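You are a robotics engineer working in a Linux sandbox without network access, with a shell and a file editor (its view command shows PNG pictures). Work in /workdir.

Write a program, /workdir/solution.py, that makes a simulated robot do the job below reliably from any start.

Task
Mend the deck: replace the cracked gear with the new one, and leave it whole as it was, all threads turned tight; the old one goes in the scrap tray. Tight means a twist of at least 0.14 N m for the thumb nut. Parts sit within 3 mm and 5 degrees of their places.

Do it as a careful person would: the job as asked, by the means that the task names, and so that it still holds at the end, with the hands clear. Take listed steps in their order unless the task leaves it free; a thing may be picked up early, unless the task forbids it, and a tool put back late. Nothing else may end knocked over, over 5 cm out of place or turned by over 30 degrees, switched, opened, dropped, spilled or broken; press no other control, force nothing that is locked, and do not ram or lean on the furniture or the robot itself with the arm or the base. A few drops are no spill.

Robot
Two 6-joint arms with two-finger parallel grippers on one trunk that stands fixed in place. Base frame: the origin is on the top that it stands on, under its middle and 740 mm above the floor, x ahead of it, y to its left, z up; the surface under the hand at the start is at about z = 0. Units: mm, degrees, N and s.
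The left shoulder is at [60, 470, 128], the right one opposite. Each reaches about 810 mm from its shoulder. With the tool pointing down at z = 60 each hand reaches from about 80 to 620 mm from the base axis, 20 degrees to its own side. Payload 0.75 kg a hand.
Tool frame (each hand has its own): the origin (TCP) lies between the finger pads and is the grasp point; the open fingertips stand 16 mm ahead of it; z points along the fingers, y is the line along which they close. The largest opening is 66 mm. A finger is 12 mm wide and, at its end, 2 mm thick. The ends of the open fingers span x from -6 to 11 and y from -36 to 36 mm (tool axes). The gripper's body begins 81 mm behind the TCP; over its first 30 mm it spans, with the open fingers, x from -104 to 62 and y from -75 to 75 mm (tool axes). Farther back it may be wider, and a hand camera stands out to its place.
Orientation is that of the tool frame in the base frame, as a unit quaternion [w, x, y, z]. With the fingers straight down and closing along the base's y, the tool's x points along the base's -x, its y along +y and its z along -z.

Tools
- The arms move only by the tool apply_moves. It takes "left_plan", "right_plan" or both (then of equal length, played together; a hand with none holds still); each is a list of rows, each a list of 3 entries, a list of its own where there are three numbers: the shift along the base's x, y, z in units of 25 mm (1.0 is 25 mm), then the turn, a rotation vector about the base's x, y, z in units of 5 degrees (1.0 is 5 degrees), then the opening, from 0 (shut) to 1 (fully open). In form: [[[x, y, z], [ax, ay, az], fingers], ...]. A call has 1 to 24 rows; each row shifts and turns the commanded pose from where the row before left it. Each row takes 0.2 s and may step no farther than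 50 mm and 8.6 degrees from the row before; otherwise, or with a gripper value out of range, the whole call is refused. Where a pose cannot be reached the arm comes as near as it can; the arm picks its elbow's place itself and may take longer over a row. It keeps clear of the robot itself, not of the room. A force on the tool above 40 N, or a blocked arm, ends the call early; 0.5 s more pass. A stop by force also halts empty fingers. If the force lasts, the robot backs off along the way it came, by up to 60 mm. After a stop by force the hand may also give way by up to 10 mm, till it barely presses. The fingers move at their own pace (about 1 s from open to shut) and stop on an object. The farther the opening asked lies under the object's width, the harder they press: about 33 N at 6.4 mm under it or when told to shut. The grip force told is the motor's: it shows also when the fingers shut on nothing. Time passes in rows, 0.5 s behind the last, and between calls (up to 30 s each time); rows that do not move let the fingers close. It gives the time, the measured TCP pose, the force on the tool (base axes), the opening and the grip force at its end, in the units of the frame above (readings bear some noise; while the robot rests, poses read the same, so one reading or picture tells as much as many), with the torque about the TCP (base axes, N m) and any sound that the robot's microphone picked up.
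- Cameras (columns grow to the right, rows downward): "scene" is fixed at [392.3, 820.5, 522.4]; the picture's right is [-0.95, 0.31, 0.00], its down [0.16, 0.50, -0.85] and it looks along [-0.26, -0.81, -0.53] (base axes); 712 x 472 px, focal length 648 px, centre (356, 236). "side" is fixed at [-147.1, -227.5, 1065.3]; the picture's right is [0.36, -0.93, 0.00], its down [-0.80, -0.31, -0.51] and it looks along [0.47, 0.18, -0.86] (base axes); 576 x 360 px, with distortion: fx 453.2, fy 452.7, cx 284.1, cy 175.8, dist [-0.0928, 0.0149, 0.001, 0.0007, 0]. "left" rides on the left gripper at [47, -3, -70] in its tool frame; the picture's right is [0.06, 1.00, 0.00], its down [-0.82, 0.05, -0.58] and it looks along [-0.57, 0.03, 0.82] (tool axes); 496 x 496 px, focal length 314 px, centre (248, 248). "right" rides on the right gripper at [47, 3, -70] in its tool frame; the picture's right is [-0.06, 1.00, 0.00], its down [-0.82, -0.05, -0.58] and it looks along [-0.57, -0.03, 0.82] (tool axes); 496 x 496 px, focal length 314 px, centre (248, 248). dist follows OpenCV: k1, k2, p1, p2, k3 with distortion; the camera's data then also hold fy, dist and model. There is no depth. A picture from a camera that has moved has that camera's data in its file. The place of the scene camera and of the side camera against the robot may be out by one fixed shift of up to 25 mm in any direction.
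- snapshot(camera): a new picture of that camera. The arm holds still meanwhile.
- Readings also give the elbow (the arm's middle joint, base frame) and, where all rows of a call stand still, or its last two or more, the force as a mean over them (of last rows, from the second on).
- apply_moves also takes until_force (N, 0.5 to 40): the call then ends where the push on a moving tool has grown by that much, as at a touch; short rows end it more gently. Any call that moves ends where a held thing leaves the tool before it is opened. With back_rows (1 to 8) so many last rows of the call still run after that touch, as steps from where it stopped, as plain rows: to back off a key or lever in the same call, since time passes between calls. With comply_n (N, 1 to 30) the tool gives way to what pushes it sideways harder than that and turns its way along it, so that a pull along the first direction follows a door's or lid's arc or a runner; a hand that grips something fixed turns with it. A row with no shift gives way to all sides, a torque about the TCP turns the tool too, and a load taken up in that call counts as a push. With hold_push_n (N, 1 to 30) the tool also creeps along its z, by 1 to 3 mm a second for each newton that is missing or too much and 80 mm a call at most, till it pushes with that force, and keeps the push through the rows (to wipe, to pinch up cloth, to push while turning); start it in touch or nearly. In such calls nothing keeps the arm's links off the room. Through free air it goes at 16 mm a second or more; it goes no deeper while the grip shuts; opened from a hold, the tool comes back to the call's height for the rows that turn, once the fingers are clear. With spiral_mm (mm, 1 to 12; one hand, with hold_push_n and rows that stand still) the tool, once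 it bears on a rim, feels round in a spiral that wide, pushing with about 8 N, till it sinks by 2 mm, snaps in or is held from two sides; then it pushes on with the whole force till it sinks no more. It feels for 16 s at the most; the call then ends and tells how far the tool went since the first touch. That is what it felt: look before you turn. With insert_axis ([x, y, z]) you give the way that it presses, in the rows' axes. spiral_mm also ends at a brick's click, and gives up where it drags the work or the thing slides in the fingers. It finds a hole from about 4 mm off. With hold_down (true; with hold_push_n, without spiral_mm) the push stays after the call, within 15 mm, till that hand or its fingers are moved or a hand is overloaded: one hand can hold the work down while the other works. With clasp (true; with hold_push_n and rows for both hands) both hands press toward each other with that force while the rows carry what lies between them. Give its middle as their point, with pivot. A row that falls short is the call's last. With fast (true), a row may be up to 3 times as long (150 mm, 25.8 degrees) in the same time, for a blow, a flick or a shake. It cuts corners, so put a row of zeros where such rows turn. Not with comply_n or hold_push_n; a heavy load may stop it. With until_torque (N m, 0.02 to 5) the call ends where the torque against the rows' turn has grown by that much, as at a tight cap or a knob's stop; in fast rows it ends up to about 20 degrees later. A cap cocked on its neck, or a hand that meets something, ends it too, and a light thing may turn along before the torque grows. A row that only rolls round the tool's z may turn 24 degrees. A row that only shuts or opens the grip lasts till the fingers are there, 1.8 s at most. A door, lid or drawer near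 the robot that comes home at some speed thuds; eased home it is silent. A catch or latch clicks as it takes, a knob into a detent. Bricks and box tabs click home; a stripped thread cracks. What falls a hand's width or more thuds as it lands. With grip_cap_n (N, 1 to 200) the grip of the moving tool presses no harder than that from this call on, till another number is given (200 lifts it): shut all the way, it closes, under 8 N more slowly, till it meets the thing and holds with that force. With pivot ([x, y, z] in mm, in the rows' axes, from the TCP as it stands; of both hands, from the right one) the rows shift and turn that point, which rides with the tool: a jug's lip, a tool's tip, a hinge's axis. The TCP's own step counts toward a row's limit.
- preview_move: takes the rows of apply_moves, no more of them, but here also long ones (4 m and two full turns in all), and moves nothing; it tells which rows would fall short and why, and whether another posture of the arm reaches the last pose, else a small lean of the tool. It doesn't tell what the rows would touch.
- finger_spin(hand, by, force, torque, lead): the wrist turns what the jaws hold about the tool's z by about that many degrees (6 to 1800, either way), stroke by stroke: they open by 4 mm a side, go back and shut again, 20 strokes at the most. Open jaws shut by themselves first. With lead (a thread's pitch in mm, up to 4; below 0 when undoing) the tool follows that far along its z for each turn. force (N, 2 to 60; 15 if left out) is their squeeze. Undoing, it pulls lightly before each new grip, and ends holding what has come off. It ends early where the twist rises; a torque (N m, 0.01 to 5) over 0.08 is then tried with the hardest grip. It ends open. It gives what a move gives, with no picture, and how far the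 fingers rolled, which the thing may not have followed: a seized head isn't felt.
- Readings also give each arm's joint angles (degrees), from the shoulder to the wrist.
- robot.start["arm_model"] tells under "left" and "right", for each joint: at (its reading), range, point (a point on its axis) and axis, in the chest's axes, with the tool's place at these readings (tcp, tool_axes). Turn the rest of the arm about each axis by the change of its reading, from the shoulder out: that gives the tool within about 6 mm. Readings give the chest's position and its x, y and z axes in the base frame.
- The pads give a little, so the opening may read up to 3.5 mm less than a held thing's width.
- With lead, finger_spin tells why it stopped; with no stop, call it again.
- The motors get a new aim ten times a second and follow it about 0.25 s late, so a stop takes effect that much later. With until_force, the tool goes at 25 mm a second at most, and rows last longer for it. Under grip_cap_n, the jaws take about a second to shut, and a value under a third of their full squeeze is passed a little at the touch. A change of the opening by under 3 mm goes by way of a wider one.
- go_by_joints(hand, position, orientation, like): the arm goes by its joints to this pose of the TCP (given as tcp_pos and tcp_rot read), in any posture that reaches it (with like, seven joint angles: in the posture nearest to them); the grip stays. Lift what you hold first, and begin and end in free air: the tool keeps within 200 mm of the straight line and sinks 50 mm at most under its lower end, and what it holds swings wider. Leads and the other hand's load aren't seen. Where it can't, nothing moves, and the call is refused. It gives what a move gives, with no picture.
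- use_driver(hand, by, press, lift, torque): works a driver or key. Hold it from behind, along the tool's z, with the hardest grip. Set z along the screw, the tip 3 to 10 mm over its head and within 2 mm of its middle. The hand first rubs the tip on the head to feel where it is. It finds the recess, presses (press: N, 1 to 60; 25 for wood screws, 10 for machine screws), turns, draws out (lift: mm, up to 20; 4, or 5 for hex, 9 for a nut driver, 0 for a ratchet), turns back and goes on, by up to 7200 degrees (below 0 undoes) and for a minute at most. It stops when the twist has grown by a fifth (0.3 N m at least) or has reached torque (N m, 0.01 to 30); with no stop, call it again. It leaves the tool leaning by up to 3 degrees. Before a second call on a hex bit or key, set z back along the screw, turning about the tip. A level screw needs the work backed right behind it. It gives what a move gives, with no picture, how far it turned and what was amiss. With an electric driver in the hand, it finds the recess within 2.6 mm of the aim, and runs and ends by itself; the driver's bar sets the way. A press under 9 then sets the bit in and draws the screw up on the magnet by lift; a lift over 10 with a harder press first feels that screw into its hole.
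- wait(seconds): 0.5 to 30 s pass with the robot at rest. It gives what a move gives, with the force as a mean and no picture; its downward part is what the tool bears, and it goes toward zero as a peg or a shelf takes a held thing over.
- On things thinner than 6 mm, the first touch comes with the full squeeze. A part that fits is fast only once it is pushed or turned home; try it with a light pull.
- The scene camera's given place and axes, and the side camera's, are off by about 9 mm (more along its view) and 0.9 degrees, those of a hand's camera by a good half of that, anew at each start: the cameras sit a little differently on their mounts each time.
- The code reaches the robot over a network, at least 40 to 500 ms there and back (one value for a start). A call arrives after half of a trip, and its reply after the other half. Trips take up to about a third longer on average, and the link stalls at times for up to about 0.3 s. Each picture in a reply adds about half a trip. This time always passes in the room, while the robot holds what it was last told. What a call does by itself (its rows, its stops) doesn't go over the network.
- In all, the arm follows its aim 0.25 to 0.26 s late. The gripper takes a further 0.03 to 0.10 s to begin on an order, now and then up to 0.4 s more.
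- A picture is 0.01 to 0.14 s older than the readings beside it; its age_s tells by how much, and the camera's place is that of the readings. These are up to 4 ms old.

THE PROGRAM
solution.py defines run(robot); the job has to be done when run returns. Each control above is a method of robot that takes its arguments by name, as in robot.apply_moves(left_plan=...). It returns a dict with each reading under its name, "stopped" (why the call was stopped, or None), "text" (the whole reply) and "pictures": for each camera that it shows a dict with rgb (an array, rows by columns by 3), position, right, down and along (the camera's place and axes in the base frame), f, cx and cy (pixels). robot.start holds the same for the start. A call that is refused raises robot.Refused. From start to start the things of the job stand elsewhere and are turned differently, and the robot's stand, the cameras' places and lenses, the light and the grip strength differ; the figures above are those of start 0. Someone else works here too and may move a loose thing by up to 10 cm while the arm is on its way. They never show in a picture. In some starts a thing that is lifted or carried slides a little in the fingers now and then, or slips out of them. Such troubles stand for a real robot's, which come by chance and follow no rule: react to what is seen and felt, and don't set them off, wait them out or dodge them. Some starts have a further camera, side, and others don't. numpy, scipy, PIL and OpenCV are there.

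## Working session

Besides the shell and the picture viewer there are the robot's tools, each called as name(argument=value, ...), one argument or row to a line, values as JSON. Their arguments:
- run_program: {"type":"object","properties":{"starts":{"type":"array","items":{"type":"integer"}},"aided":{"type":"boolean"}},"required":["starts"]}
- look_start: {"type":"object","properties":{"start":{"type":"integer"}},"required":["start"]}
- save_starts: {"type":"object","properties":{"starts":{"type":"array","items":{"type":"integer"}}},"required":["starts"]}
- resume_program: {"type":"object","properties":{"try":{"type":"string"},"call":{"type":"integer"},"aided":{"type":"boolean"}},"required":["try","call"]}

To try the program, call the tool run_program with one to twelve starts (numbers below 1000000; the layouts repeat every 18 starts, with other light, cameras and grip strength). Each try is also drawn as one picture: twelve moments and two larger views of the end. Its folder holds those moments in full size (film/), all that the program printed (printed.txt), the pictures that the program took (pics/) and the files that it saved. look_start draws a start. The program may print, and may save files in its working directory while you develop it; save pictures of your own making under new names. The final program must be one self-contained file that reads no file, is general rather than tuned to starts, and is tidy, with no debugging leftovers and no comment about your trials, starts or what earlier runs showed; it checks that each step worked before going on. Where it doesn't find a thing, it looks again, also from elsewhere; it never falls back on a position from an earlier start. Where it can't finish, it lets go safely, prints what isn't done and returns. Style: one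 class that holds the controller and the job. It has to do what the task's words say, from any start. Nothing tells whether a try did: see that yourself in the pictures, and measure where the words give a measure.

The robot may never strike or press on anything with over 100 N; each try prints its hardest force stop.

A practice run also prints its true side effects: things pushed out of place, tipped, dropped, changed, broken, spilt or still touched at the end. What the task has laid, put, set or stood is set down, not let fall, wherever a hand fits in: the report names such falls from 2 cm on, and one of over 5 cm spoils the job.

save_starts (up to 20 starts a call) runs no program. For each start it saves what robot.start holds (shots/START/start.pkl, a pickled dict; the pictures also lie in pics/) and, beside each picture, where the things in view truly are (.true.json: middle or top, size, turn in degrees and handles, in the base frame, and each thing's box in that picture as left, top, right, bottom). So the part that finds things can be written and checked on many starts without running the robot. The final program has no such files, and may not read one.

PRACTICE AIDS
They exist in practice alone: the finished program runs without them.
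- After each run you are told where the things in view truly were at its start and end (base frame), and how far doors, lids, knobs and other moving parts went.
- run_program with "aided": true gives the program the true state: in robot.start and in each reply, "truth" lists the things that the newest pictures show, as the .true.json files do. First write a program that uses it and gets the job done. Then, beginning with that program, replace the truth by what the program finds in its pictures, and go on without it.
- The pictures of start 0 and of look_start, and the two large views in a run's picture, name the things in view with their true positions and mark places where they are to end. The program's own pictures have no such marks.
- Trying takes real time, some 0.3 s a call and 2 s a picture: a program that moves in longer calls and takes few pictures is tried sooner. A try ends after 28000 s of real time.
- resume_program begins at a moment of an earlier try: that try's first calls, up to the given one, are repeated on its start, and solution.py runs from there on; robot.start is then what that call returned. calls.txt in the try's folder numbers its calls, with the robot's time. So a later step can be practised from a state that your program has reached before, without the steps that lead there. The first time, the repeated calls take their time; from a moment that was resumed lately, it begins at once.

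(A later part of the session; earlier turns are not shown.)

```bash
cd /workdir && cat p1_geom.py p2_models.py p3_vision.py
```

```text
"""Mend the tape deck: swap its cracked idler gear for the new one.

One arm does the job, guided by its own camera. The camera's place on the hand is measured
from the fingers' outline and the joints' offsets from pictures of the deck. Parts are located
by fitting edge models to the pictures. Units are mm and degrees; poses are 4 x 4 matrices.
"""
from itertools import islice, product
from types import SimpleNamespace

import cv2
import numpy as np
from scipy.spatial.transform import Rotation

inv, norm = np.linalg.inv, np.linalg.norm
STILL, UP = np.zeros(6), np.eye(6)[2]


# ---------------------------------------------------------------- geometry

def changed(thing, **fields):
    """A copy with other values in some fields."""
    return SimpleNamespace(**{**vars(thing), **fields})


def pose(R=None, p=(0, 0, 0)):
    T = np.eye(4)
    T[:3, 3] = p
    if R is not None:
        T[:3, :3] = R
    return T


def shift(x=0.0, y=0.0, z=0.0):
    return pose(None, (x, y, z))


def rot(v):
    return cv2.Rodrigues(np.radians(np.asarray(v, float)))[0]


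def rotvec(T):
    return Rotation.from_matrix(T[:3, :3]).as_rotvec(degrees=True)


def nudge(v):
    """The pose given by a rotation vector and a shift."""
    return pose(rot(v[:3]), v[3:])


def shifts(xs, ys, zs):
    """The poses of all shifts on a grid."""
    poses = np.tile(np.eye(4), (len(xs) * len(ys) * len(zs), 1, 1))
    poses[:, :3, 3] = np.stack(np.meshgrid(xs, ys, zs), -1).reshape(-1, 3)
    return poses


def apply(T, points):
    return np.asarray(points, float) @ T[:3, :3].T + T[:3, 3]


def gap(T, goal):
    """The shift and the turn that lead from one pose to another, in the base's axes."""
    return np.r_[goal[:3, 3] - T[:3, 3], rotvec(goal[:3, :3] @ T[:3, :3].T)]


def wrap(angle):
    return (angle + 180) % 360 - 180


def heading(v):
    return np.degrees(np.arctan2(v[1], v[0]))


def unit(angle):
    return np.array([np.cos(np.radians(angle)), np.sin(np.radians(angle)), 0.0])


def standing(p, yaw=0.0):
    return pose(rot([0, 0, yaw]), p)


def yaw_of(T):
    return heading(T[:3, 0])


def tilt_of(T):
    return np.degrees(np.arccos(np.clip(T[2, 2], -1, 1)))


def level(T, z=None):
    """The pose without its tilt, and at height z if that is given."""
    return standing([*T[:2, 3], T[2, 3] if z is None else z], yaw_of(T))


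FLIP = pose(np.diag([-1.0, 1.0, -1.0]))


def hand_pose(p, yaw, lean=(0, 0, 0)):
    """Fingers down with the camera looking toward yaw, then leant by a rotation vector."""
    return pose(rot(lean) @ rot([0, 0, yaw]), p) @ FLIP


def turn_between(a, b):
    """The least turn that brings one direction to another, as a rotation vector."""
    axis = np.cross(a, b)
    return axis * np.degrees(np.arctan2(norm(axis), np.dot(a, b))) / max(norm(axis), 1e-9)


def yaw_and_lean(T):
    lean = turn_between(-UP[:3], T[:3, 2])
    return heading(-rot(-lean) @ T[:3, 0]), lean


def turned_to(T, line):
    """The pose turned about its own z so that its y comes nearest to this line."""
    return T @ standing([0, 0, 0], heading(line @ T[:3, :3]) - 90)


def along_sight(T, camera, dz):
    """The pose shifted along the camera's line of sight so that its z changes by dz."""
    sight = T[:3, 3] - camera[:3, 3]
    return shift(*sight * dz / sight[2]) @ T


def minimise(misses, v, rounds=6):
    """Gauss-Newton on scaled misses; the later rounds discount the large ones."""
    for k in range(rounds):
        miss = misses(v)
        J = np.transpose([(misses(v + 0.01 * step) - miss) / 0.01 for step in np.eye(len(v))])
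        trust = 1 / (1 + (miss / 3) ** 2) if k > 1 else np.ones(len(miss))
        v = v - np.linalg.solve(J.T @ (J * trust[:, None]) + 1e-6 * np.eye(len(v)), J.T @ (trust * miss))
    return v


def forward(chain, q):
    """The tool's pose at these joint angles, and its Jacobian."""
    T, axes, points = np.eye(4), [], []
    for axis, point, angle in zip(chain.axes, chain.points, q - chain.at):
        axes.append(T[:3, :3] @ axis)
        points.append(apply(T, point))
        R = rot(axis * angle)
        T = T @ pose(R, point - R @ point)
    T = T @ chain.tool
    return T, np.vstack([np.radians(np.cross(axes, T[:3, 3] - points)).T, np.transpose(axes)])


def inverse(chain, goal, q):
    """The joint angles near q that bring the tool to the goal."""
    for _ in range(25):
        T, J = forward(chain, q)
        miss = gap(T, goal)
        if np.abs(miss).max() < 0.003:
            break
        step = np.linalg.solve(J.T @ J + 1e-4 * np.eye(6), J.T @ miss)
        q = q + step * min(1, 20 / np.abs(step).max())
    return q


# ---------------------------------------------------------------- shapes of the things

# A tone weighs red, green and blue so that a shape is higher in it than what lies around it; ANY takes each change.
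LIGHT = np.array([1.0, 1.0, 1.0]) / 3
DARK = -LIGHT
WARM = np.array([0.8, 0.2, -1.0])
RED = np.array([1.0, -1.0, 0.0])
ANY = np.zeros(3)

# Tints: the least and the most log(red / green) and log(blue / green), counted from those of the mat.
NEUTRAL_TINT = (0.12, -0.03), (0.34, 0.25)
YELLOW_TINT = (0.2, -2.0), (0.8, -0.15)
RED_TINT = (0.6, -0.3), (3.0, 0.3)


def ring(x, y, radius, count):
    a = np.arange(count) * 2 * np.pi / count
    return np.c_[x + radius * np.cos(a), y + radius * np.sin(a)], np.cos(np.pi / count)


def slab(x0, x1, y0, y1, radius, counts):
    """A rectangle with round corners, its sides cut into so many pieces."""
    centres = np.array([(x1, y1), (x0, y1), (x0, y0), (x1, y0)]) + radius * np.array([(-1, -1), (1, -1), (1, 1), (-1, 1)])
    outline = []
    for k in range(4):
        a = np.radians(90 * k + np.linspace(0, 90, 4 if radius > 1 else 2))
        arc = radius * np.c_[np.cos(a), np.sin(a)]
        side = np.linspace(centres[k], centres[(k + 1) % 4], counts[k % 2] + 1)[1:-1]
        outline += [centres[k] + arc, side + arc[-1]]
    return np.vstack(outline), 1.0


def prism(shape, z0, z1, rim=None, crease=None, foot=None, opaque=True, weight=1.0, teeth=0.0):
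    """An upright convex prism, with the tones of its top's outline, of the edges between faces in view and of its foot."""
    corners, inset = shape
    side = np.roll(corners, -1, 0) - corners
    length = norm(side, axis=1)
    along = side / length[:, None]
    normal = np.c_[along[:, 1], -along[:, 0]]
    centre = corners.mean(0)
    middle = centre + (corners + side / 2 - centre) / inset
    return SimpleNamespace(corners=corners, middle=middle, along=along, normal=normal, length=length, z0=z0, z1=z1,
                           offset=(middle * normal).sum(1), tones=(rim, crease, foot), opaque=opaque, weight=weight,
                           teeth=teeth, centre=centre, size=norm(middle - centre, axis=1).max())


def hole(x, radius, z0, z1):
    return prism(ring(x, 0, radius, 12), z0, z1, ANY, ANY, ANY, opaque=False)


def moved(shape, x, z):
    """The same prisms shifted along x and z."""
    return [changed(solid, corners=solid.corners + [x, 0], middle=solid.middle + [x, 0], z0=solid.z0 + z, z1=solid.z1 + z,
                    centre=solid.centre + [x, 0], offset=solid.offset + x * solid.normal[:, 0]) for solid in shape]


# The deck's frame: origin on the bench under the gear's shaft, x along the bridge, y toward the reels.
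STUD_X = 52.0
PLATE_Z, GEAR_Z, BRIDGE_Z, NUT_Z = 28.9, 33.0, 50.0, 59.0
SHAFT_TOP, STUD_TOP = 54.0, 67.0
DECK = [
    prism(slab(-81.1, 81.1, -43.9, 72.15, 4, (36, 26)), 27, PLATE_Z, LIGHT, LIGHT),     # plate
    prism(slab(-85.2, 85.2, -48.0, 76.2, 6, (24, 18)), 2, 24.1, DARK),                  # case
    prism(slab(-75.9, -48.35, 22.4, 59.85, 0.05, (7, 9)), PLATE_Z, 30.6, WARM, WARM),   # circuit board
    prism(slab(51.5, 73.7, 34.4, 49.8, 0.05, (6, 4)), PLATE_Z, 40.45, DARK),            # counter
    prism(ring(30, 62.05, 6.2, 12), 31, 38.9, DARK),                                    # pinch roller
    prism(slab(-9, 9, 56, 68, 3, (1, 1)), PLATE_Z, 39),                                 # heads
    prism(slab(-32, -20, 57, 67, 3, (1, 1)), PLATE_Z, 38),
    prism(ring(18, -21, 5.75, 16), 31, 37.1, WARM),                                     # motor and its pulley
    prism(ring(18, -21, 13, 12), PLATE_Z, 30.5),
    *(prism(ring(x, 30.1, 15.95, 32), 33, 37.5, DARK, weight=0.2, teeth=2.3) for x in (-21.25, 21.25)),
    *(prism(ring(x, 30.1, 4.5, 8), 37.5, 49) for x in (-21.25, 21.25)),                 # reels
    *(prism(ring(x, y, 3.5, 8), PLATE_Z, 39) for x, y in ((-55, 52), (-69, 29), (-69, 52))),
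    *(prism(ring(x, 0, 5, 8), PLATE_Z, BRIDGE_Z) for x in (-STUD_X, STUD_X)),           # pillars
    *(prism(ring(x, 0, 2.5, 8), BRIDGE_Z, STUD_TOP) for x in (-STUD_X, STUD_X)),        # studs
    prism(ring(0, 0, 2, 8), PLATE_Z, SHAFT_TOP),                                        # shaft
]
NUT = [prism(ring(0, 0, 9.8, 32), 3.5, 12, ANY, ANY, ANY, teeth=0.8), prism(ring(0, 0, 5.6, 16), 0, 3.5, ANY, ANY, ANY, weight=0.6),
       hole(0, 2.6, 6, 12), hole(0, 3.4, 0, 3)]
BRIDGE = [prism(slab(-62, 62, -9, 9, 6, (20, 1)), 0, 9, ANY, None, ANY), hole(0, 2.3, 0, 9), hole(-STUD_X, 2.8, 0, 9), hole(STUD_X, 2.8, 0, 9)]
GEAR = [prism(ring(0, 0, 20.1, 40), 0, 5, ANY, None, ANY, teeth=2.3), prism(ring(0, 0, 7.5, 16), 5, 16, ANY, None, ANY, weight=0.5),
        hole(0, 2.2, 0, 16)]
TRAY = [prism(slab(-40, 40, -50, 50, 5, (14, 18)), 0, 20, RED)]
TRAY_FLOOR = 4.0
TRAY_WALLS = [prism(slab(*sides, 0.05, (1, 1)), 0, height) for *sides, height in (
    (-40, 40, -50, 50, TRAY_FLOOR), (-40, -36, -50, 50, 20), (36, 40, -50, 50, 20), (-40, 40, -50, -46, 20), (-40, 40, 46, 50, 20))]

FULL_OPENING = 66.0
TIP_AHEAD, PAD_X = 15.8, 2.0    # in the tool's frame: the z of the fingertips, and the x of the pads' middle

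# Straight edges of a finger's outline in the tool's frame, y from its inner face: ends, samples.
FINGER_EDGES = [((15.56, 17.63, -20), (8.28, 2, 15.82), 14),
                ((8.28, 0, 15.82), (-1.54, 0, 15.82), 6),
                ((-1.54, 0, 15.82), (-20, 5.18, -35), 20)]
FINGER_OUTLINE = [(15.6, 80, -20), (15.6, 17.6, -20), (8.3, 2, 15.8), (8.3, 0, 15.8), (-1.5, 0, 15.8), (-26, 6.8, -52), (-26, 80, -52)]


def hand_points(width):
    """Points of the hand as it opens round a thing of this width: on the fingers, the body, the camera and the wrist."""
    fingers = [(x, side * (width / 2 + room + share * min(2 + 0.44 * back, 20)), TIP_AHEAD - back)
               for back in (0, 3, 6, 10, 15, 21, 28, 36, 46, 58) for x in np.linspace(-1.5 - 0.36 * back, min(8.3 + 0.2 * back, 17), 5)
               for room, share in ((3, 0), (7, 0), (7, 0.5), (7, 1)) for side in (1, -1)]
    return np.vstack([fingers, *(shifts(*box)[:, :3, 3] for box in (
        (np.linspace(-104, 62, 7), np.linspace(-75, 75, 7), [-81]), ([35, 62], [-20, 0, 20], [-70]), ([-35, 35], [-35, 35], [-140, -200])))])
# ---------------------------------------------------------------- fitting shapes to pictures

def camera_pose(picture):
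    axes = np.array([picture["right"], picture["down"], picture["along"]]).T
    return pose(Rotation.from_matrix(axes).as_matrix(), picture["position"])


def make_view(picture):
    rgb = picture["rgb"]
    return SimpleNamespace(image=cv2.GaussianBlur(rgb.astype(np.float32), (0, 0), 0.7), f=picture["f"],
                           centre=np.array([picture["cx"], picture["cy"]]) - 0.5)


def project(view, points):
    seen = apply(inv(view.camera), points)
    return seen[..., :2] / np.maximum(seen[..., 2:], 1) * view.f + view.centre


def sample(image, pixels):
    pixels = pixels.astype(np.float32)
    return cv2.remap(image, pixels[..., 0], pixels[..., 1], cv2.INTER_LINEAR, borderMode=cv2.BORDER_REPLICATE)


def in_sight(view, pixels):
    size = np.array(view.hidden.shape[::-1])
    at = np.clip(pixels.round().astype(int), 0, size - 1)
    return ((pixels > 3) & (pixels < size - 4)).all(-1) & ~view.hidden[at[..., 1], at[..., 0]]


def hidden_by(solid, eye, points):
    """Which points lie behind this prism as seen from the eye."""
    planes = np.vstack([np.c_[solid.normal, 0 * solid.offset], [[0, 0, 1], [0, 0, -1]]])
    room = np.r_[solid.offset + 1, solid.z1, -solid.z0] - planes @ eye
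    run = (points - eye) @ planes.T
    t = room / np.where(run == 0, 1e-9, run)
    return np.where(run < 0, t, 0).max(1) < np.minimum(np.where(run >= 0, t, 1).min(1), 0.998)


def edge_rows(points, along, tone, length, weight=1.0, teeth=0.0, owner=0):
    """Samples of edges: rows of point, tangent, tone, length, weight, depth of teeth and the prism's number."""
    rows = np.zeros((len(points), 13))
    rows[:, :3], rows[:, 3:3 + along.shape[-1]], rows[:, 6:9], rows[:, 9], rows[:, 10:] = points, along, tone, length, (weight, teeth, owner)
    return rows


def shape_edges(shape, eye):
    """The samples of a shape's edges that the eye sees."""
    rows = []
    for k, solid in enumerate(shape):
        faces, (rim, crease, foot) = solid.normal @ eye[:2] > solid.offset, solid.tones
        above, below = eye[2] > solid.z1, eye[2] < solid.z0
        for tone, chosen, z in ((rim, faces != above, solid.z1), (crease, faces & above, solid.z1),
                                (foot, faces != below, solid.z0), (crease, faces & below, solid.z0)):
            if tone is not None:
                rows.append(edge_rows(np.c_[solid.middle, 0 * faces + z][chosen], solid.along[chosen], tone, solid.length[chosen],
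                                      solid.weight, solid.teeth, k))
        if foot is not None and solid.opaque:
            for corner in solid.corners[faces != np.roll(faces, 1)]:
                heights = np.arange(solid.z0 + 1.5, solid.z1 - 1, 2.5)
                rows.append(edge_rows([(*corner, z) for z in heights], UP[:3], ANY, 2.5, solid.weight, solid.teeth / 2, k))
    rows = np.vstack(rows)
    for k, solid in enumerate(shape):
        if solid.opaque:
            rows = rows[(rows[:, 12] == k) | ~hidden_by(solid, eye, rows[:, :3])]
    return rows


def finger_edges(opening):
    rows = []
    for side in (1, -1):
        for a, b, count in FINGER_EDGES:
            a, b = ((np.array(end) + [0, opening / 2, 0]) * [1, side, 1] for end in (a, b))
            rows.append(edge_rows(np.linspace(a, b, count + 2)[1:-1], side * (b - a) / norm(b - a), DARK, 1.0))
    return np.vstack(rows)


def edge_slope(change, tone):
    return np.where(tone.any(-1), (change * tone).sum(-1), 0.7 * norm(change, axis=-1))


def find_edges(view, T, rows, reach):
    """Seek each sample's edge across its course, up to reach pixels away.

    Gives rows of the sample's point, the plane in which its edge lies (scaled to pixels),
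    the edge's strength, the sample's weight and the half depth of its teeth in pixels.
    """
    pixels = project(view, apply(T, rows[:, :3]))
    along = 10 * (project(view, apply(T, rows[:, :3] + 0.1 * rows[:, 3:6])) - pixels)
    zoom = view.f / apply(inv(view.camera) @ T, rows[:, :3])[:, 2]
    scale = norm(along, axis=1)
    seen = in_sight(view, pixels) & (scale > 0.3 * zoom) & (zoom > 0)
    if not seen.any():
        return np.zeros((0, 10))
    rows, pixels, along, zoom, scale = rows[seen], pixels[seen], along[seen] / scale[seen, None], zoom[seen], scale[seen]
    across, rough = np.c_[-along[:, 1], along[:, 0]], zoom * rows[:, 11] / 2
    steps = np.arange(-reach - 0.5, reach + 0.51, 0.5)
    line = pixels[:, None] + steps[:, None] * across[:, None]
    spread = (np.clip(0.4 * scale * rows[:, 9], 0.5, 5)[:, None] * along)[:, None]
    width = (np.maximum(rough, 0.5)[:, None] * across)[:, None]
    change = sum(sample(view.image, line + k * spread - width) - sample(view.image, line + k * spread + width)
                 for k in (-1, -0.5, 0, 0.5, 1)) / 5
    slope, toothed = edge_slope(change, rows[:, None, 6:9]), (rows[:, 11] > 2) & ~rows[:, 6:9].any(1)
    if toothed.any():   # teeth also show as a ripple along the edge
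        ripple = np.std([sample(view.image, (line + k * spread)[toothed]) for k in (-1, -0.5, 0, 0.5, 1)], axis=0)
        slope[toothed] += 2 * ripple.mean(-1)
    before, here, after, steps = slope[:, :-2], slope[:, 1:-1], slope[:, 2:], steps[1:-1]
    peak = (here >= before) & (here > after) & (here > 2)
    score = peak * np.sqrt(np.abs(here)) * np.exp(-(steps / reach) ** 2)
    best = np.arange(len(rows)), score.argmax(1)
    bend = np.minimum(before[best] - 2 * here[best] + after[best], -1e-6)
    offset = steps[best[1]] + np.clip(0.25 * (before[best] - after[best]) / bend, -0.5, 0.5)
    normal = zoom[:, None] * np.c_[across, -(((pixels - view.centre) * across).sum(1) + offset) / view.f] @ view.camera[:3, :3].T
    strength = rows[:, 10] * peak[best] * np.clip(here[best] / 10, 0, 1)
    return np.c_[rows[:, :3], normal, normal @ view.camera[:3, 3], strength, rows[:, 10], rough]


def contrast(view, rows, poses, blur):
    """How clearly the blurred picture shows these edges under each of many poses, from 0 to 1."""
    image = cv2.GaussianBlur(view.image, (0, 0), blur)
    pixels, ahead = (project(view, points @ poses[:, :3, :3].transpose(0, 2, 1) + poses[:, None, :3, 3])
                     for points in (rows[:, :3], rows[:, :3] + rows[:, 3:6]))
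    across = (ahead - pixels)[..., ::-1] * [-blur, blur] / np.maximum(norm(ahead - pixels, axis=2, keepdims=True), 1e-3)
    slope = edge_slope(sample(image, pixels - across) - sample(image, pixels + across), rows[:, 6:9])
    weight = in_sight(view, pixels) * rows[:, 10]
    return (slope / (np.abs(slope) + 20) * weight).sum(1) / np.maximum(weight.sum(1), rows[:, 10].sum() / 3)


def fit(views, T, edges, reaches, spread, frame=None):
    """Fit a pose to the pictures, starting from T.

    edges gives the samples for an eye; spread is how far the pose may turn and shift in a frame, or else in its own.
    """
    own = np.eye(4) if frame is None else inv(frame) @ T
    R, lever = own[:3, :3], np.radians(np.cross(own[:3, 3], own[:3, :3].T).T)
    scaled = np.block([[R, 0 * R], [lever, R]]) / np.c_[list(spread)]
    start, prior = T, scaled.T @ scaled
    for reach in reaches:
        marks = np.vstack([find_edges(view, T, edges(apply(inv(T), view.camera[:3, 3])), reach) for view in views])
        if len(marks) < 8:
            return SimpleNamespace(pose=start, quality=0.0, count=0, error=np.asarray(spread, float))
        points, normal, (offset, strength, weight, rough) = marks[:, :3], marks[:, 3:6], marks[:, 6:].T
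        tolerance = np.maximum(max(0.4, reach / 4), rough / 4)
        for _ in range(4):
            miss = (apply(T, points) * normal).sum(1) - offset
            pull = normal @ T[:3, :3]
            J = np.c_[np.radians(np.cross(points, pull)), pull]
            trust = strength / (1 + (miss / tolerance) ** 2) ** 2 / tolerance ** 2
            away = inv(start) @ T
            stiffness = J.T @ (J * trust[:, None]) + prior
            T = T @ nudge(-np.linalg.solve(stiffness, J.T @ (trust * miss) + prior @ np.r_[rotvec(away), away[:3, 3]]))
    count = strength[np.abs(miss) < np.maximum(1, rough / 2)].sum()
    return SimpleNamespace(pose=T, quality=count / weight.sum(), count=count, error=np.sqrt(np.diag(inv(stiffness))))


def fit_shape(views, T, shape, reaches, spread, frame=None):
    return fit(views, T, lambda eye: shape_edges(shape, eye), reaches, spread, frame)


def finger_shadow(view, tool):
    """The pixels that the fingers cover."""
    mask = np.zeros(view.image.shape[:2], np.uint8)
    for side in (1, -1):
        outline = (np.array(FINGER_OUTLINE) + [0, view.opening / 2, 0]) * [1, side, 1]
        cv2.fillPoly(mask, [project(view, apply(tool, outline)).round().astype(np.int32)], 1)
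    return cv2.dilate(mask, np.ones((7, 7), np.uint8)) > 0


def corners_of(solid):
    return np.vstack([np.c_[solid.corners, np.full(len(solid.corners), z)] for z in (solid.z0, solid.z1)])


def shape_shadow(view, T, shape, margin):
    """The pixels that a shape covers, and so many more round them."""
    mask = np.zeros(view.image.shape[:2], np.uint8)
    for solid in shape:
        cv2.fillConvexPoly(mask, cv2.convexHull(project(view, apply(T, corners_of(solid))).round().astype(np.int32)), 1)
    return cv2.dilate(mask, np.ones((2 * margin + 1, 2 * margin + 1), np.uint8)) > 0


def outside(solid, yaw, points):
    """How far these points of a level plane lie outside a prism that is turned by yaw."""
    return (points @ (solid.normal @ rot([0, 0, yaw])[:2, :2].T).T - solid.offset).max(-1)


def square_grid(reach, step):
    return np.dstack(np.meshgrid(*[np.arange(-int(reach / step), int(reach / step) + 1) * step] * 2, indexing="ij"))


def share(mask, zone):
    """For each cell, the share of a zone around it that lies in the mask."""
    return cv2.filter2D(mask.astype(np.float32), -1, (zone / zone.sum()).astype(np.float32), borderType=cv2.BORDER_CONSTANT)


def depth_in(things, points):
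    """How deep these points lie in the bench or in one of the things (poses and shapes); below zero in free air."""
    depth = -points[..., 2]
    for T, shape in things:
        own = apply(inv(T), points)
        for solid in shape:
            near = (own[..., 2] < solid.z1 + 12) & (norm(own[..., :2] - solid.centre, axis=-1) < solid.size + 12) & solid.opaque
            x, y, z = own[near].T
            depth[near] = np.maximum(depth[near], np.min([-outside(solid, 0, np.c_[x, y]), z - min(solid.z0, solid.z1 - 8), solid.z1 - z], axis=0))
    return depth


def points_in(shape, levels, step=4.0):
    """A grid of points in each prism of a shape, at these shares of its height."""
    grid = square_grid(64, step).reshape(-1, 2)
    return np.array([(*point, solid.z0 + level * (solid.z1 - solid.z0)) for solid in shape if solid.opaque
                     for point in grid[outside(solid, 0, grid) < -1.5] for level in levels])


def surface_of(shape):
    return np.vstack([points_in(shape, (0, 1)), *(corners_of(solid) for solid in shape)])


def middle_of(shape):
    """The pose of the middle of a shape's main body."""
    return shift(z=(shape[0].z0 + shape[0].z1) / 2)


def all_turns(part):
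    """The ways in which a part may lie, closely spaced."""
    if part.round:
        return [rot(tilt * unit(way)) for tilt in range(0, 181, 15)
                for way in np.linspace(0, 360, max(1, round(24 * np.sin(np.radians(tilt)))), endpoint=False)]
    return [rot([0, 0, yaw]) @ rot([0, pitch, 0]) @ rot([roll, 0, 0])
            for yaw in range(0, 180, 3) for pitch in range(-48, 49, 8) for roll in (0, 90)]


def at_rest(part, T):
    """The nearest pose in which a part can lie on a level floor by itself."""
    up, middle = T[2, :3], shift(*(T @ middle_of(part.shape))[:3, 3])
    way = heading(up) if part.round else np.copysign(90, up[1])
    own = max((rot(tilt * unit(way + 90))[:, 2] for tilt in part.tilts), key=lambda own: own @ up)
    return middle @ pose(rot(turn_between(T[:3, :3] @ own, UP[:3]))) @ inv(middle) @ T


def edge_volumes(image):
    """For a picture laid on a stack of level planes, how clearly each point lies on an edge of each of twelve headings."""
    along_x, along_y = np.gradient(image, axis=(0, 1))
    slopes = np.array([norm(along_x * float(way[1]) - along_y * float(way[0]), axis=-1) for way in map(unit, range(0, 180, 15))])
    clearness = slopes / (slopes + 6)
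    return clearness - 0.6 * np.roll(clearness, 6, axis=0)


def chroma(image):
    return np.log((image[..., ::2] + 4) / (image[..., 1:2] + 4))


def from_above(view, xs, ys, z):
    """The picture laid on a level plane (rows along x, columns along y), and where it shows that plane."""
    points = np.dstack([*np.meshgrid(xs, ys, indexing="ij"), np.full((len(xs), len(ys)), z)])
    pixels = project(view, points)
    return sample(view.image, pixels), in_sight(view, pixels) & ((points - view.camera[:3, 3]) @ view.camera[:3, 2] > 20)


def clearance(free):
    """For each cell of a map, how many mm it lies from the nearest one that isn't free."""
    return cv2.distanceTransform(np.pad(free, 1).astype(np.uint8), cv2.DIST_L2, 5)[1:-1, 1:-1] * CELL
```

```bash
cd /workdir && cat p4_arm.py
```

```text
# ---------------------------------------------------------------- the job

JOINTS = [0, 1, 3, 4, 5, 6]
DEAD_BAND = np.array([0.06, 0.55, 0.28, 0.22, 0.05, 0.05])    # a joint's command leads it by this much
SAG = np.array([0, 0.115, 0.063, 0, 0, 0])                    # and by this much more for each mm of lift per degree
STIFFNESS = np.array([0.8, 2.7, 3.8, 0.7, 1.7, 0.13])         # N m per degree
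WRIST_REACH, TOOL_LENGTH = 596.0, 200.0
WRIST_TURN = 160.0
TRAVEL_Z = 112.0

# The bench's map, and the places (distance and bearing from the shoulder) from which it is surveyed.
CELL = 4.0
MAP_X, MAP_Y = np.arange(-100, 700, CELL), np.arange(-300, 700, CELL)
MAP = np.dstack(np.meshgrid(MAP_X, MAP_Y, indexing="ij"))
SURVEY_Z = 320.0
SURVEY = [(150, 0), (140, -45), (130, -85), (330, -80), (440, -58), (340, -40)]
WIDE_SURVEY = [(160, 40)] + SURVEY

VOXEL = np.array([2.0, 2.0, 3.0])   # the grid on which a fallen part is sought

WORK_RADII = 162.0, 510.0   # between these distances from the shoulder the hand works well on the deck
LONGEST_SLIDE = 42.0        # how far the deck may end from its first place
CREEP = 18.0                # how far the work on the nuts may draw it toward the shoulder
LEANS = 40.0, 30.0, 45.0    # how far the hand may lean near the bench: sideways, with its camera up, with its camera down
NUT_REST = 54, -30, 30      # where a nut waits on the deck's plate
LOOSE_NUT_Z = 63.8          # where a nut rests on its stud before the thread takes
STROKE, PITCH = 235.0, 0.8
SNUG, TIGHT = 0.09, 0.14
ATTEMPTS = 6

# The kinds of things. holds: ways to hold one, the usual one first, each as the middle of the hold with y along the
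# closing line, the width there, and how far the fingertips pass that middle. tilts: how it can lie by itself.
NUT_KIND = dict(shape=NUT, round=True, tilts=(0, 45, 90, 180), holds=[(shift(z=7.75), 18.8, 7.05)])
GEAR_KIND = dict(shape=GEAR, round=True, tilts=(0, 139, 180), holds=[(shift(z=10.5), 13.7, 4.8), (shift(z=2.5), 39.5, 6.0)])
BRIDGE_KIND = dict(shape=BRIDGE, round=False, tilts=(0, 90, 180),
                   holds=[(pose(rot([roll, 0, 0]), (x, 0, 4.5)), width, depth)
                          for x in (0, -22, 22) for roll, width, depth in ((0, 17.3, 3.8), (90, 8.5, 1.0))])


def deck_part(name, kind, tint, seat, entry, fitted=True):
    """A part of the deck.

    seat is its place on the deck, and entry the height at which its foot meets the pin that leads it there.
    pose tells where it lies loose; while that isn't known, leads are the places where it may be.
    """
    middle, width, depth = kind["holds"][0]
    return SimpleNamespace(name=name, tint=tint, seat=seat, entry=entry, fitted=fitted, pose=None, leads=[],
                           width=width, grip_z=middle[2, 3] - depth + TIP_AHEAD, **kind)


class DeckRepair:
    """The arm's controller and the steps of the repair."""

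    def __init__(self, robot):
        self.robot = robot
        self.reading = robot.start
        self.mat = self.deck = self.deck_home = self.held = self.in_hand = self.width = None
        self.clear, self.troubled = np.zeros(MAP.shape[:2], bool), False
        self.nuts = [deck_part("thumb nut", NUT_KIND, YELLOW_TINT, shift(x, 0, NUT_Z), STUD_TOP) for x in (-STUD_X, STUD_X)]
        self.bridge = deck_part("bridge", BRIDGE_KIND, NEUTRAL_TINT, shift(z=BRIDGE_Z), STUD_TOP)
        self.old_gear = deck_part("cracked gear", GEAR_KIND, YELLOW_TINT, shift(z=GEAR_Z), SHAFT_TOP)
        self.new_gear = deck_part("new gear", GEAR_KIND, NEUTRAL_TINT, shift(z=GEAR_Z), SHAFT_TOP, fitted=False)
        self.tray = SimpleNamespace(name="scrap tray", shape=TRAY, tint=RED_TINT, round=False, fitted=False, pose=None)
        self.parts = [*self.nuts, self.bridge, self.old_gear, self.new_gear, self.tray]

    # ------------------------------------------------------------ the arm

    def use(self, side):
        """Make this arm the one that all further moves and pictures refer to."""
        start = self.robot.start
        model, chest = start["arm_model"][side], np.round(start["chest position"])
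        axes = np.array(model["axis"])[JOINTS]
        tool = pose(Rotation.from_matrix(np.transpose(model["tool_axes"])).as_matrix(), model["tcp"] + chest)
        self.chain = SimpleNamespace(axes=axes / norm(axes, axis=1)[:, None], at=np.array(model["at"])[JOINTS],
                                     points=np.array(model["point"])[JOINTS] + chest, tool=tool)
        self.side, self.shoulder = side, self.chain.points[1]
        self.given_mount = inv(tool) @ camera_pose(start["pictures"][side])
        self.mount = self.given_mount
        self.offsets, self.slack = np.zeros(6), np.zeros(6)
        self.opening, self.roll_axis = FULL_OPENING, -UP[:3]
        self.q = self.read_joints()

    def read(self, name):
        return np.array(self.reading[f"{self.side}_{name}"], float)

    def read_joints(self):
        """The joint angles, refined by the finer reading of the tool's pose."""
        q = self.read("joint angles")[JOINTS]
        T, J = forward(self.chain, q)
        told = pose(Rotation.from_quat(np.roll(self.read("tcp_rot"), -1)).as_matrix(), self.read("tcp_pos"))
        weights = 1 / np.repeat([0.1, 0.06], 3) ** 2
        return q + np.linalg.solve(J.T @ (J * weights[:, None]) + np.eye(6) / 0.04 ** 2, J.T @ (weights * gap(T, told)))

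    @property
    def tool(self):
        """Where the tool truly is."""
        return forward(self.chain, self.q + self.offsets)[0]

    def bearing(self, T):
        return heading(T[:2, 3] - self.shoulder[:2])

    def radius(self, T):
        return norm(T[:2, 3] - self.shoulder[:2])

    def within_reach(self, T):
        """The pose, leant away from the shoulder by as little as brings the wrist within reach."""
        axis = -unit(self.bearing(T) + 90)
        for angle in np.arange(0, 60, 0.2):
            leant = pose(rot(axis * angle) @ T[:3, :3], T[:3, 3])
            if norm(apply(leant, [0, 0, -TOOL_LENGTH]) - self.shoulder) <= WRIST_REACH:
                break
        return leant

    def path(self, start, goal, pace):
        """Poses on the straight way to the goal, turning so that the wrist never passes its stop."""
        ends = []
        for T in (start, goal):
            yaw, lean = yaw_and_lean(T)
            ends.append(np.r_[T[:3, 3], self.bearing(T) + wrap(yaw - self.bearing(T)), lean])
        way = ends[1] - ends[0]
        count = int(max(1, np.ceil(norm(way[:3]) / pace), np.ceil(norm(way[3:]) / 7.8)))
        return [self.within_reach(hand_pose(v[:3], v[3], v[4:])) for v in np.linspace(*ends, count + 1)[1:]]

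    def call(self, control, **arguments):
        start = self.tool[:3, 3]
        self.reading = getattr(self.robot, control)(**arguments)
        self.q = self.read_joints()
        if self.reading["stopped"]:
            self.slack, self.roll_axis = np.zeros(6), self.command_for(self.q, 0)[:3, 2]
        if self.held and not self.grips(self.width):
            part, self.held, back = self.held, None, start - self.tool[:3, 3]
            way = max(norm(back[:2]), 1)
            part.leads = [self.tool[:3, 3] + back * min(1, far / way) for far in np.arange(40, way + 40, 130)]
            raise RuntimeError(f"the {part.name} slipped out of the fingers")

    def grips(self, width):
        return abs(self.read("gripper_width") - width) < 3

    def row(self, step):
        return [(step[:3] / 25).tolist(), (step[3:] / 5).tolist(), self.opening / FULL_OPENING]

    def rows(self, step, longest=8.5):
        """The rows that shift and turn the command by this step."""
        count = int(np.ceil(max(norm(step[:3]) / 49, norm(step[3:]) / longest, 1e-6)))
        self.roll_axis = rot(step[3:]) @ self.roll_axis
        return [self.row(step / count)] * count

    def roll_rows(self, angle, longest=23.6):
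        """The rows that turn the wrist alone; positive is anticlockwise as seen from above."""
        return self.rows(np.r_[0, 0, 0, -self.roll_axis * angle], longest)

    def roll_back(self, angle, opening):
        """Open the fingers and undo a turn of the wrist; the tool's wobble on the way tells how to correct the turns' axis."""
        axis = self.tool[:3, 2]
        self.play(self.finger_rows(opening) + self.roll_rows(-angle))
        if abs(angle) > 90:
            cone = rot(-self.roll_axis * angle) - np.eye(3)
            aim = self.roll_axis + np.r_[np.linalg.solve(cone[:2, :2], (axis - self.tool[:3, 2])[:2]), 0] / 2
            self.roll_axis = aim / norm(aim)

    def finger_rows(self, opening):
        self.opening = opening
        return self.rows(STILL)

    def play(self, rows, **limits):
        """Play rows. True if they ended at a limit of torque; any other stop is a trouble."""
        for k in range(0, len(rows), 24):
            self.call("apply_moves", **{self.side + "_plan": rows[k:k + 24]}, **limits)
            stopped = self.reading["stopped"]
            if stopped and limits and "torque" in stopped:
                return True
            if stopped:
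                raise RuntimeError(f"the arm was stopped ({stopped.split(';')[0]})")
        return False

    def step(self, steps):
        self.play([row for step in steps for row in self.rows(step)])

    def command_for(self, q, slack):
        """The commanded pose under which the soft joints come to rest at these angles."""
        return forward(self.chain, q + slack + SAG * forward(self.chain, q)[1][2])[0]

    def lean_on(self, force):
        """The command's step under which a tool that is held fast pushes with this force, and no other."""
        J = forward(self.chain, self.q)[1]
        return J @ (np.degrees(J[:3]).T @ force / 1000 / STIFFNESS)

    def ease(self):
        """Take back the force with which the tool bears on something."""
        self.step([self.lean_on(self.read("wrist_force")) / 3] * 3 + [STILL])

    def steps_along(self, poses):
        """The command's steps that lead the tool along these poses, and the joints' aims at the end."""
        q, slack = self.q, self.slack
        aims = [self.command_for(q, slack)]
        for T in poses:
            ahead = inverse(self.chain, T, q + self.offsets) - self.offsets
            slack = np.where(np.abs(ahead - q) > 0.03, np.sign(ahead - q) * DEAD_BAND, slack)
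            q = ahead
            aims.append(self.command_for(q, slack))
        return [gap(a, b) for a, b in zip(aims, aims[1:])], q + slack

    def follow(self, poses):
        """Send the tool along these poses."""
        steps, aims = self.steps_along(poses)
        self.step(steps + [STILL])
        self.slack = np.clip(aims - self.q, -DEAD_BAND, DEAD_BAND)

    def move(self, goal, pace=20.0):
        self.follow(self.path(self.tool, goal, pace))

    def way_over(self, goal, height, clear=TRAVEL_Z, pace=40.0):
        """The poses that lead straight up to a clear height, and on to a height above the goal."""
        start, poses = self.tool, []
        if start[2, 3] < clear - 4:
            poses = self.path(start, shift(z=clear - start[2, 3]) @ start, min(pace, 25))
        return poses + self.path(poses[-1] if poses else start, shift(z=height - goal[2, 3]) @ goal, pace)

    def travel(self, goal, height=TRAVEL_Z):
        self.follow(self.way_over(goal, height))

    def carry(self, goal):
        """Bring the held part over a pose of the hand; the shorter the way, the lower and the more slowly."""
        way = norm(goal[:2, 3] - self.tool[:2, 3])
        height = STUD_TOP + 4 + min(way / 6, 24) + max(T[2, 3] - self.lowest(T) for T in (self.tool, goal))
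        self.follow(self.way_over(goal, height, height, np.clip(way / 5, 8, 25)))

    def lowest(self, tool):
        """The height of the lowest point of the held part and of the fingertips, with the tool at this pose."""
        tips = shifts([-1.5, 8.3], np.array([-1, 1]) * (self.width / 2 + 7), [TIP_AHEAD])[:, :3, 3]
        return min(apply(tool @ self.in_hand, surface_of(self.held.shape))[:, 2].min(), apply(tool, tips)[:, 2].min() - 0.6)

    def can_reach(self, goal):
        """Whether the hand gets to this pose, and a little nearer to the shoulder, without meeting the robot."""
        way = self.way_over(goal, TRAVEL_Z)
        poses = way[::-5][::-1] + [self.within_reach(shift(*unit(self.bearing(goal)) * -k) @ goal) for k in (0, 5)]
        rows = [self.row(step) for step in self.steps_along(poses)[0]]
        return "fall short" not in self.robot.preview_move(**{self.side + "_plan": rows})["text"]

    def settle(self, goal, across=0.5, height=1.0, turn=0.8):
        """Close in on a pose from above, by small hops that always load the joints the same way."""
        goal = self.within_reach(goal)
        for k in range(12):
            miss = gap(self.tool, goal)
            if max(norm(miss[:2]) / across, abs(miss[2]) / height, norm(miss[3:5]) / 0.8, abs(miss[5]) / turn) < 1 + k ** 2 / 80:
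                return
            self.step([miss * (0.8 if k < 2 else 0.6) + 8 * UP, STILL, -4 * UP, -4 * UP, STILL])
        raise RuntimeError("the hand didn't get to its place")

    def set_fingers(self, opening):
        self.play(self.finger_rows(min(opening, FULL_OPENING)))

    @property
    def push(self):
        """How hard the tool presses down."""
        return self.read("wrist_force")[2]

    @property
    def twist(self):
        """How hard the tool twists clockwise, as seen from above."""
        return -self.read("wrist_torque") @ self.tool[:3, 2]
```

```bash
cd /workdir && cat p5_see.py
```

```text
    # ------------------------------------------------------------ seeing

    def look(self):
        """A picture of the hand's camera, with the joint angles and the camera's true pose."""
        picture = self.robot.snapshot(camera=self.side)["pictures"][self.side]
        view = make_view(picture)
        self.q = view.q = inverse(self.chain, camera_pose(picture) @ inv(self.given_mount), self.q)
        view.opening = float(self.read("gripper_width"))
        self.place_view(view)
        return view

    def place_view(self, view):
        tool = forward(self.chain, view.q + self.offsets)[0]
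        view.camera = tool @ self.mount
        view.hidden = view.fingers = finger_shadow(view, tool)
        if self.held:
            view.hidden = view.fingers | shape_shadow(view, tool @ self.in_hand, self.held.shape, 6)

    def measure_mount(self, view):
        """Fit the fingers' outline; gives the camera's pose on the hand and the fit's quality."""
        view = changed(view, camera=np.eye(4), hidden=np.zeros_like(view.hidden))
        rows = finger_edges(view.opening)
        rows[:, :3], rows[:, 3:6] = apply(inv(self.given_mount), rows[:, :3]), rows[:, 3:6] @ self.given_mount[:3, :3]
        guesses = shifts(range(-12, 13), range(-12, 13), range(-26, 27, 2))
        found = fit([view], guesses[contrast(view, rows, guesses, 3).argmax()], lambda eye: rows, (8, 6, 3, 2), (0.4, 0.4, 0.4, 4, 4, 8))
        return self.given_mount @ inv(found.pose), found.quality

    def learn_mat(self, views):
        tints = np.vstack([chroma(view.image)[~view.hidden & (view.image[..., 1] > 50)][::7] for view in views])
        self.mat = np.median(tints[(tints[:, 0] < -0.12) & (tints[:, 1] < 0)], axis=0)

    def is_mat(self, image):
        return (norm(chroma(image) - self.mat, axis=-1) < 0.11) & (image[..., 1] > 30)

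    def has_tint(self, image, tint):
        tints = chroma(image) - self.mat
        return ((tints > tint[0]) & (tints < tint[1])).all(-1)

    def map_bench(self, view):
        """Which cells of the map this picture shows, and which of them as bare mat."""
        image, seen = from_above(view, MAP_X, MAP_Y, 0)
        return seen, seen & self.is_mat(image)

    def note_bench(self, view, around):
        """Bring the map up to date near a place."""
        seen, mat = self.map_bench(view)
        self.clear = np.where(seen & (norm(MAP - around[:2, 3], axis=2) < 80), mat, self.clear)

    def deck_shape(self):
        return DECK + [solid for part in self.parts if part.fitted for solid in moved(part.shape, part.seat[0, 3], part.seat[2, 3])]

    def seek_deck(self, view):
        """Search a whole picture for the deck; the best fit, or None."""
        xs, ys = (view.camera[k, 3] + np.arange(-450, 451, 3.0) for k in (0, 1))
        image, seen = from_above(view, xs, ys, PLATE_Z)
        mat = self.is_mat(image) & seen
        if mat.sum() < 500:
            return None
        dark = seen & (image.max(2) < 0.65 * np.median(image[mat][:, 1]))
        matness, darkness = (seen * (2.0 * mask - 1) for mask in (mat, dark))
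        grid, guesses = square_grid(135, 3.0), []
        for yaw in range(0, 360, 8):
            x, y = grid @ unit(yaw)[:2], grid @ unit(yaw + 90)[:2]
            out = np.maximum(np.abs(x) - 85, np.abs(y - 14) - 62)
            reels, bare = np.hypot(np.abs(x) - 21, y - 30) < 15, (out < -8) & (y < -22)
            score = (share(matness, (out > 8) & (out < 24)) - share(matness, out < -3)
                     + (share(darkness, reels) - share(darkness, bare)) / 2)
            i, j = np.unravel_index(score.argmax(), score.shape)
            guesses.append((score[i, j], standing([xs[i], ys[j], 0], yaw)))
        best = max((fit_shape([view], guess, self.deck_shape(), (16, 12, 8, 6, 4, 3, 2, 2), (4, 4, 8, 15, 15, 15))
                    for _, guess in sorted(guesses, key=lambda guess: -guess[0])[:5]), key=lambda found: found.quality)
        return best if best.quality > 0.6 and best.count > 100 else None

    def fit_deck(self, view, slack=1.0):
        """Fit the deck near its last place; slack widens how far its tilt and height may differ."""
        best = None
        for reaches, turn, slide in (((4, 3, 2, 2), 0.5, 2), ((12, 8, 5, 3, 2, 2), 2, 6), ((30, 20, 12, 8, 5, 3, 2, 2), 4, 12)):
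            found = fit_shape([view], self.deck, self.deck_shape(), reaches, (0.1 * slack, 0.1 * slack, turn, slide, slide, 0.25 * slack))
            if best is None or found.quality > best.quality:
                best = found
            if best.quality > 0.8:
                break
        return best

    def calibrate(self, sightings, mount):
        """Find the joints' offsets and the camera's tilt that best explain these fits of the deck."""
        first = sightings[0][1].pose
        middle = shift(z=45)
        spread = np.r_[0.01, 1.5, 1.5, 2.5, 2.5, 2.5, 0.3, 0.3, 0.3, 0.2, 0.2, 0.3]
        about_tips = inv(mount) @ shift(z=10)

        def unpack(v):
            deck = standing([*(first[:2, 3] + v[12:14]), 0], heading(first[:3, 0]) + v[14])
            return v[:6], mount @ about_tips @ nudge(v[6:12]) @ inv(about_tips), deck

        def misses(v):
            offsets, camera, deck = unpack(v)
            rows = [gap(deck @ middle, forward(self.chain, view.q + offsets)[0] @ camera @ inv(view.camera) @ found.pose @ middle)
                    / np.hypot(np.roll(found.error, 3) * 2, np.repeat([0.3, 0.15], 3)) for view, found in sightings]
            return np.r_[np.ravel(rows), v[:12] / spread]

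        solved = minimise(misses, np.zeros(15))
        self.offsets, self.mount, self.deck = unpack(solved)
        return np.sqrt(np.mean(misses(solved) ** 2))

    def spots(self, view, part, near=None, reach=380):
        """Where a picture shows something of a part's tint and size on the mat: scores and rough poses, the best first."""
        body = part.shape[0]
        cell = float(np.clip(body.size / 10, 1.5 if reach < 200 else 2.0, 2.5 if part is self.bridge else 4.0))
        xs, ys = ((view.camera if near is None else near)[k, 3] + np.arange(-reach, reach, cell) for k in (0, 1))
        image, seen = from_above(changed(view, hidden=view.hidden | shape_shadow(view, self.deck, DECK[:2], 1)), xs, ys, body.z1)
        seen &= np.hypot(xs[:, None] - view.camera[0, 3], ys - view.camera[1, 3]) < 1.4 * view.camera[2, 3]
        like, mat = seen & self.has_tint(image, part.tint), seen & self.is_mat(image)
        grid, spots = square_grid(body.size + 12, cell), []
        for yaw in (0,) if part.round else range(0, 180, 6):
            out = outside(body, yaw, grid)
            within, around = out < -1, (out > 3) & (out < 11)
            seen_within, seen_around = (np.maximum(share(seen, zone), 0.6) for zone in (within, around))
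            score = share(like, within) / seen_within * share(mat, around) / seen_around * (1 - share(like, around) / seen_around)
            for _ in range(4 if part.round else 1):
                i, j = np.unravel_index(score.argmax(), score.shape)
                spots.append((score[i, j], standing([xs[i], ys[j], 0], yaw)))
                score[np.hypot(xs[:, None] - xs[i], ys - ys[j]) < 20] = 0
        return sorted((spot for spot in spots if spot[0] > 0.3 and not self.is_other(part, spot[1])), key=lambda spot: -spot[0])

    def seek_part(self, view, part, near=None, reach=380):
        """Search a picture for a thing that stands upright on the mat; the best fit, or None."""
        best = None
        for score, guess in self.spots(view, part, near, reach)[:3]:
            found = fit_shape([view], guess, part.shape, (8, 5, 3, 2), (0.2, 0.2, 5, 4, 4, 2))
            found.match = score * found.quality
            if score > 0.4 and found.quality > 0.7 and (not best or found.match > best.match):
                best = found
        return best

    def things_but(self, part):
        """The poses and shapes of the known things other than this part."""
        return [(self.deck, self.deck_shape())] + [(other.pose, TRAY_WALLS if other is self.tray else other.shape) for other in self.parts
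                                                   if other is not part and other.pose is not None]

    def evidence(self, views, part, xs, ys, zs):
        """For each point of a grid: how clearly the pictures show edges of twelve headings, and the inside of this part."""
        sums, count = 0, 0
        for view in views:
            view = changed(view, image=cv2.GaussianBlur(view.image, (0, 0), view.f / view.camera[2, 3]))
            image, seen = (np.stack(layers, 2) for layers in zip(*(from_above(view, xs, ys, z) for z in zs)))
            sums = sums + seen * np.concatenate([edge_volumes(image), [np.float32(0.3) * self.has_tint(image, part.tint)]])
            count = count + seen.astype(np.float32)
        volumes = sums / np.maximum(count, 3)
        volumes[-1] -= depth_in(self.things_but(part), np.stack(np.meshgrid(xs, ys, zs, indexing="ij"), -1)) > 0.5
        return volumes

    def rough_poses(self, views, part, place, reach):
        """Try a part in every posture at every point of a grid round a place; the likeliest poses, few of them alike."""
        middle = middle_of(part.shape)
        shape = moved(part.shape, 0, -middle[2, 3])
        rim = np.ceil((shape[0].size + 8) / VOXEL).astype(int)
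        corner, size = np.r_[place[:2] - reach, -3], (np.array([2 * reach, 2 * reach, 72]) / VOXEL).astype(int)
        volumes = self.evidence(views, part, *(corner[k] + VOXEL[k] * np.arange(-rim[k], size[k] + rim[k]) for k in range(3)))
        volumes, inner, peaks = np.ascontiguousarray(volumes.transpose(0, 3, 1, 2)), points_in(shape, [0.5], max(5, shape[0].size / 6)), []

        def mean(kinds, points):
            return sum(volumes[kind, k:k + size[2], i:i + size[0], j:j + size[1]]
                       for kind, (i, j, k) in zip(kinds, np.round(points / VOXEL).astype(int) + rim)) / len(points)

        for R in all_turns(part):
            rows = shape_edges(shape, 1000 * R[2])
            rows = rows[np.abs(rows[:, 3:6] @ R[2]) < 0.85]
            rows = rows[::max(1, len(rows) // 36)]
            headings = np.round(heading(R @ rows[:, 3:6].T) / 15).astype(int) % 12
            score = mean(headings, rows[:, :3] @ R.T) + mean([-1] * len(inner), inner @ R.T)
            for _ in range(3):
                k, i, j = np.unravel_index(score.argmax(), score.shape)
                peaks.append((score[k, i, j], pose(R, corner + VOXEL * (i, j, k))))
                score[:, max(i - 7, 0):i + 8, max(j - 7, 0):j + 8] = -9
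        chosen, axis = [], 2 if part.round else 0
        for _, T in sorted(peaks, key=lambda peak: -peak[0]):
            near = [other for other in chosen if norm(other[:3, 3] - T[:3, 3]) < 15]
            if len(chosen) < 30 and len(near) < 8 and all(other[:3, 2] @ T[:3, 2] < 0.85 for other in near):
                chosen.append(T)
        return [T @ inv(middle) for T in chosen]

    def judge(self, views, part, guess):
        """Fit a part freely; its merit tells how well its edges and its tint show, and whether something bears it."""
        found = fit_shape(views, guess, part.shape, (5, 3, 2, 2), (12, 8, 3, 3, 3, 3), guess @ middle_of(part.shape))
        counts = np.zeros((2, 2))
        for view in views:
            like, within, around = (self.has_tint(view.image, part.tint), *(shape_shadow(view, found.pose, part.shape, k) for k in (0, 5)))
            counts += [[(zone & like).sum(), zone.sum()] for zone in (within & ~view.hidden, around & ~within & ~view.hidden)]
        within, around = counts[:, 0] / np.maximum(counts[:, 1], 1)
        surface, core = apply(found.pose, surface_of(part.shape)), apply(found.pose, points_in(part.shape, [0.5]))
        things, rest = self.things_but(part), at_rest(part, found.pose)
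        sunk = depth_in(things, surface)
        found.merit = (found.quality - 0.3 * (1 - within) - 0.15 * around - np.mean(depth_in(things, core) > 1)
                       - np.interp(sunk.max(), (-7, -1, 1.5, 7), (0.25, 0, 0, 0.4)))
        alone = (sunk[surface[:, 2] > 5] < -3).all()
        if norm(gap(found.pose, rest)[3:]) < (16 if alone else 5):
            found.pose = rest
        elif alone:
            found.merit -= 0.12
        return found

    def is_other(self, part, T):
        """Whether a like thing is known to lie at this place."""
        return any(other is not part and other.name == part.name and other.pose is not None
                   and norm(other.pose[:2, 3] - T[:2, 3]) < 15 for other in self.parts)

    def locate(self, view, part, guess, spread=(0.1, 0.1, 3, 4, 4, 0.5), least=0.55):
        """Fit a thing near a guess, from which it may differ by a spread in level axes; its pose, or None if it fits badly."""
        for reaches in ((4, 3, 2, 2), (10, 6, 4, 3, 2), (20, 14, 8, 5, 3, 2)):
            found = fit_shape([view], guess, part.shape, reaches, spread, level(guess))
            if found.quality > (least if tilt_of(guess) < 15 else 0.4) and found.count > 8:
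                return found.pose
        return None

    def place_deck(self, T):
        """Note the deck's new place; what lies on it has gone along."""
        for part in self.parts:
            if part.pose is not None and part.pose[2, 3] > PLATE_Z - 5:
                part.pose = level(T, 0) @ inv(self.deck) @ part.pose
        self.deck = level(T, 0)

    def track_deck(self, view):
        """The deck's pose in this picture, which also becomes its known place; None if it isn't there."""
        found = self.fit_deck(view)
        if found.quality < 0.5 or found.count < 25:
            return None
        self.place_deck(found.pose)
        return found.pose

    def see_held(self, view):
        """Measure how the held part sits in the fingers, where it may have slid down or swung. False if it isn't seen there."""
        view, shape, pads = changed(view, camera=self.mount, hidden=view.fingers), self.held.shape, shift(z=TIP_AHEAD - 4)
        edges, slides = shape_edges(shape, apply(inv(self.in_hand), self.mount[:3, 3])), shifts([0], [0], np.arange(-5, 10, 0.5))
        for swings in [0], range(-45, 46, 3):
            guesses = np.vstack([slides @ pads @ pose(rot([0, swing, 0])) @ inv(pads) @ self.in_hand for swing in swings])
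            found = fit_shape([view], guesses[contrast(view, edges, guesses, 1.5).argmax()], shape, (4, 3, 2, 2),
                              (0.3, 2, 0.5, 0.06 if shape is GEAR else 2, 0.3, 3), pads)
            if found.quality > 0.45:
                # Teeth tell little of a gear's distance: it is fitted as if it had slid straight down, and half of that is believed.
                back = (self.in_hand[2, 3] - found.pose[2, 3]) / 2 if shape is GEAR else 0
                self.in_hand = along_sight(found.pose, self.mount, back)
                return True
        return False
```

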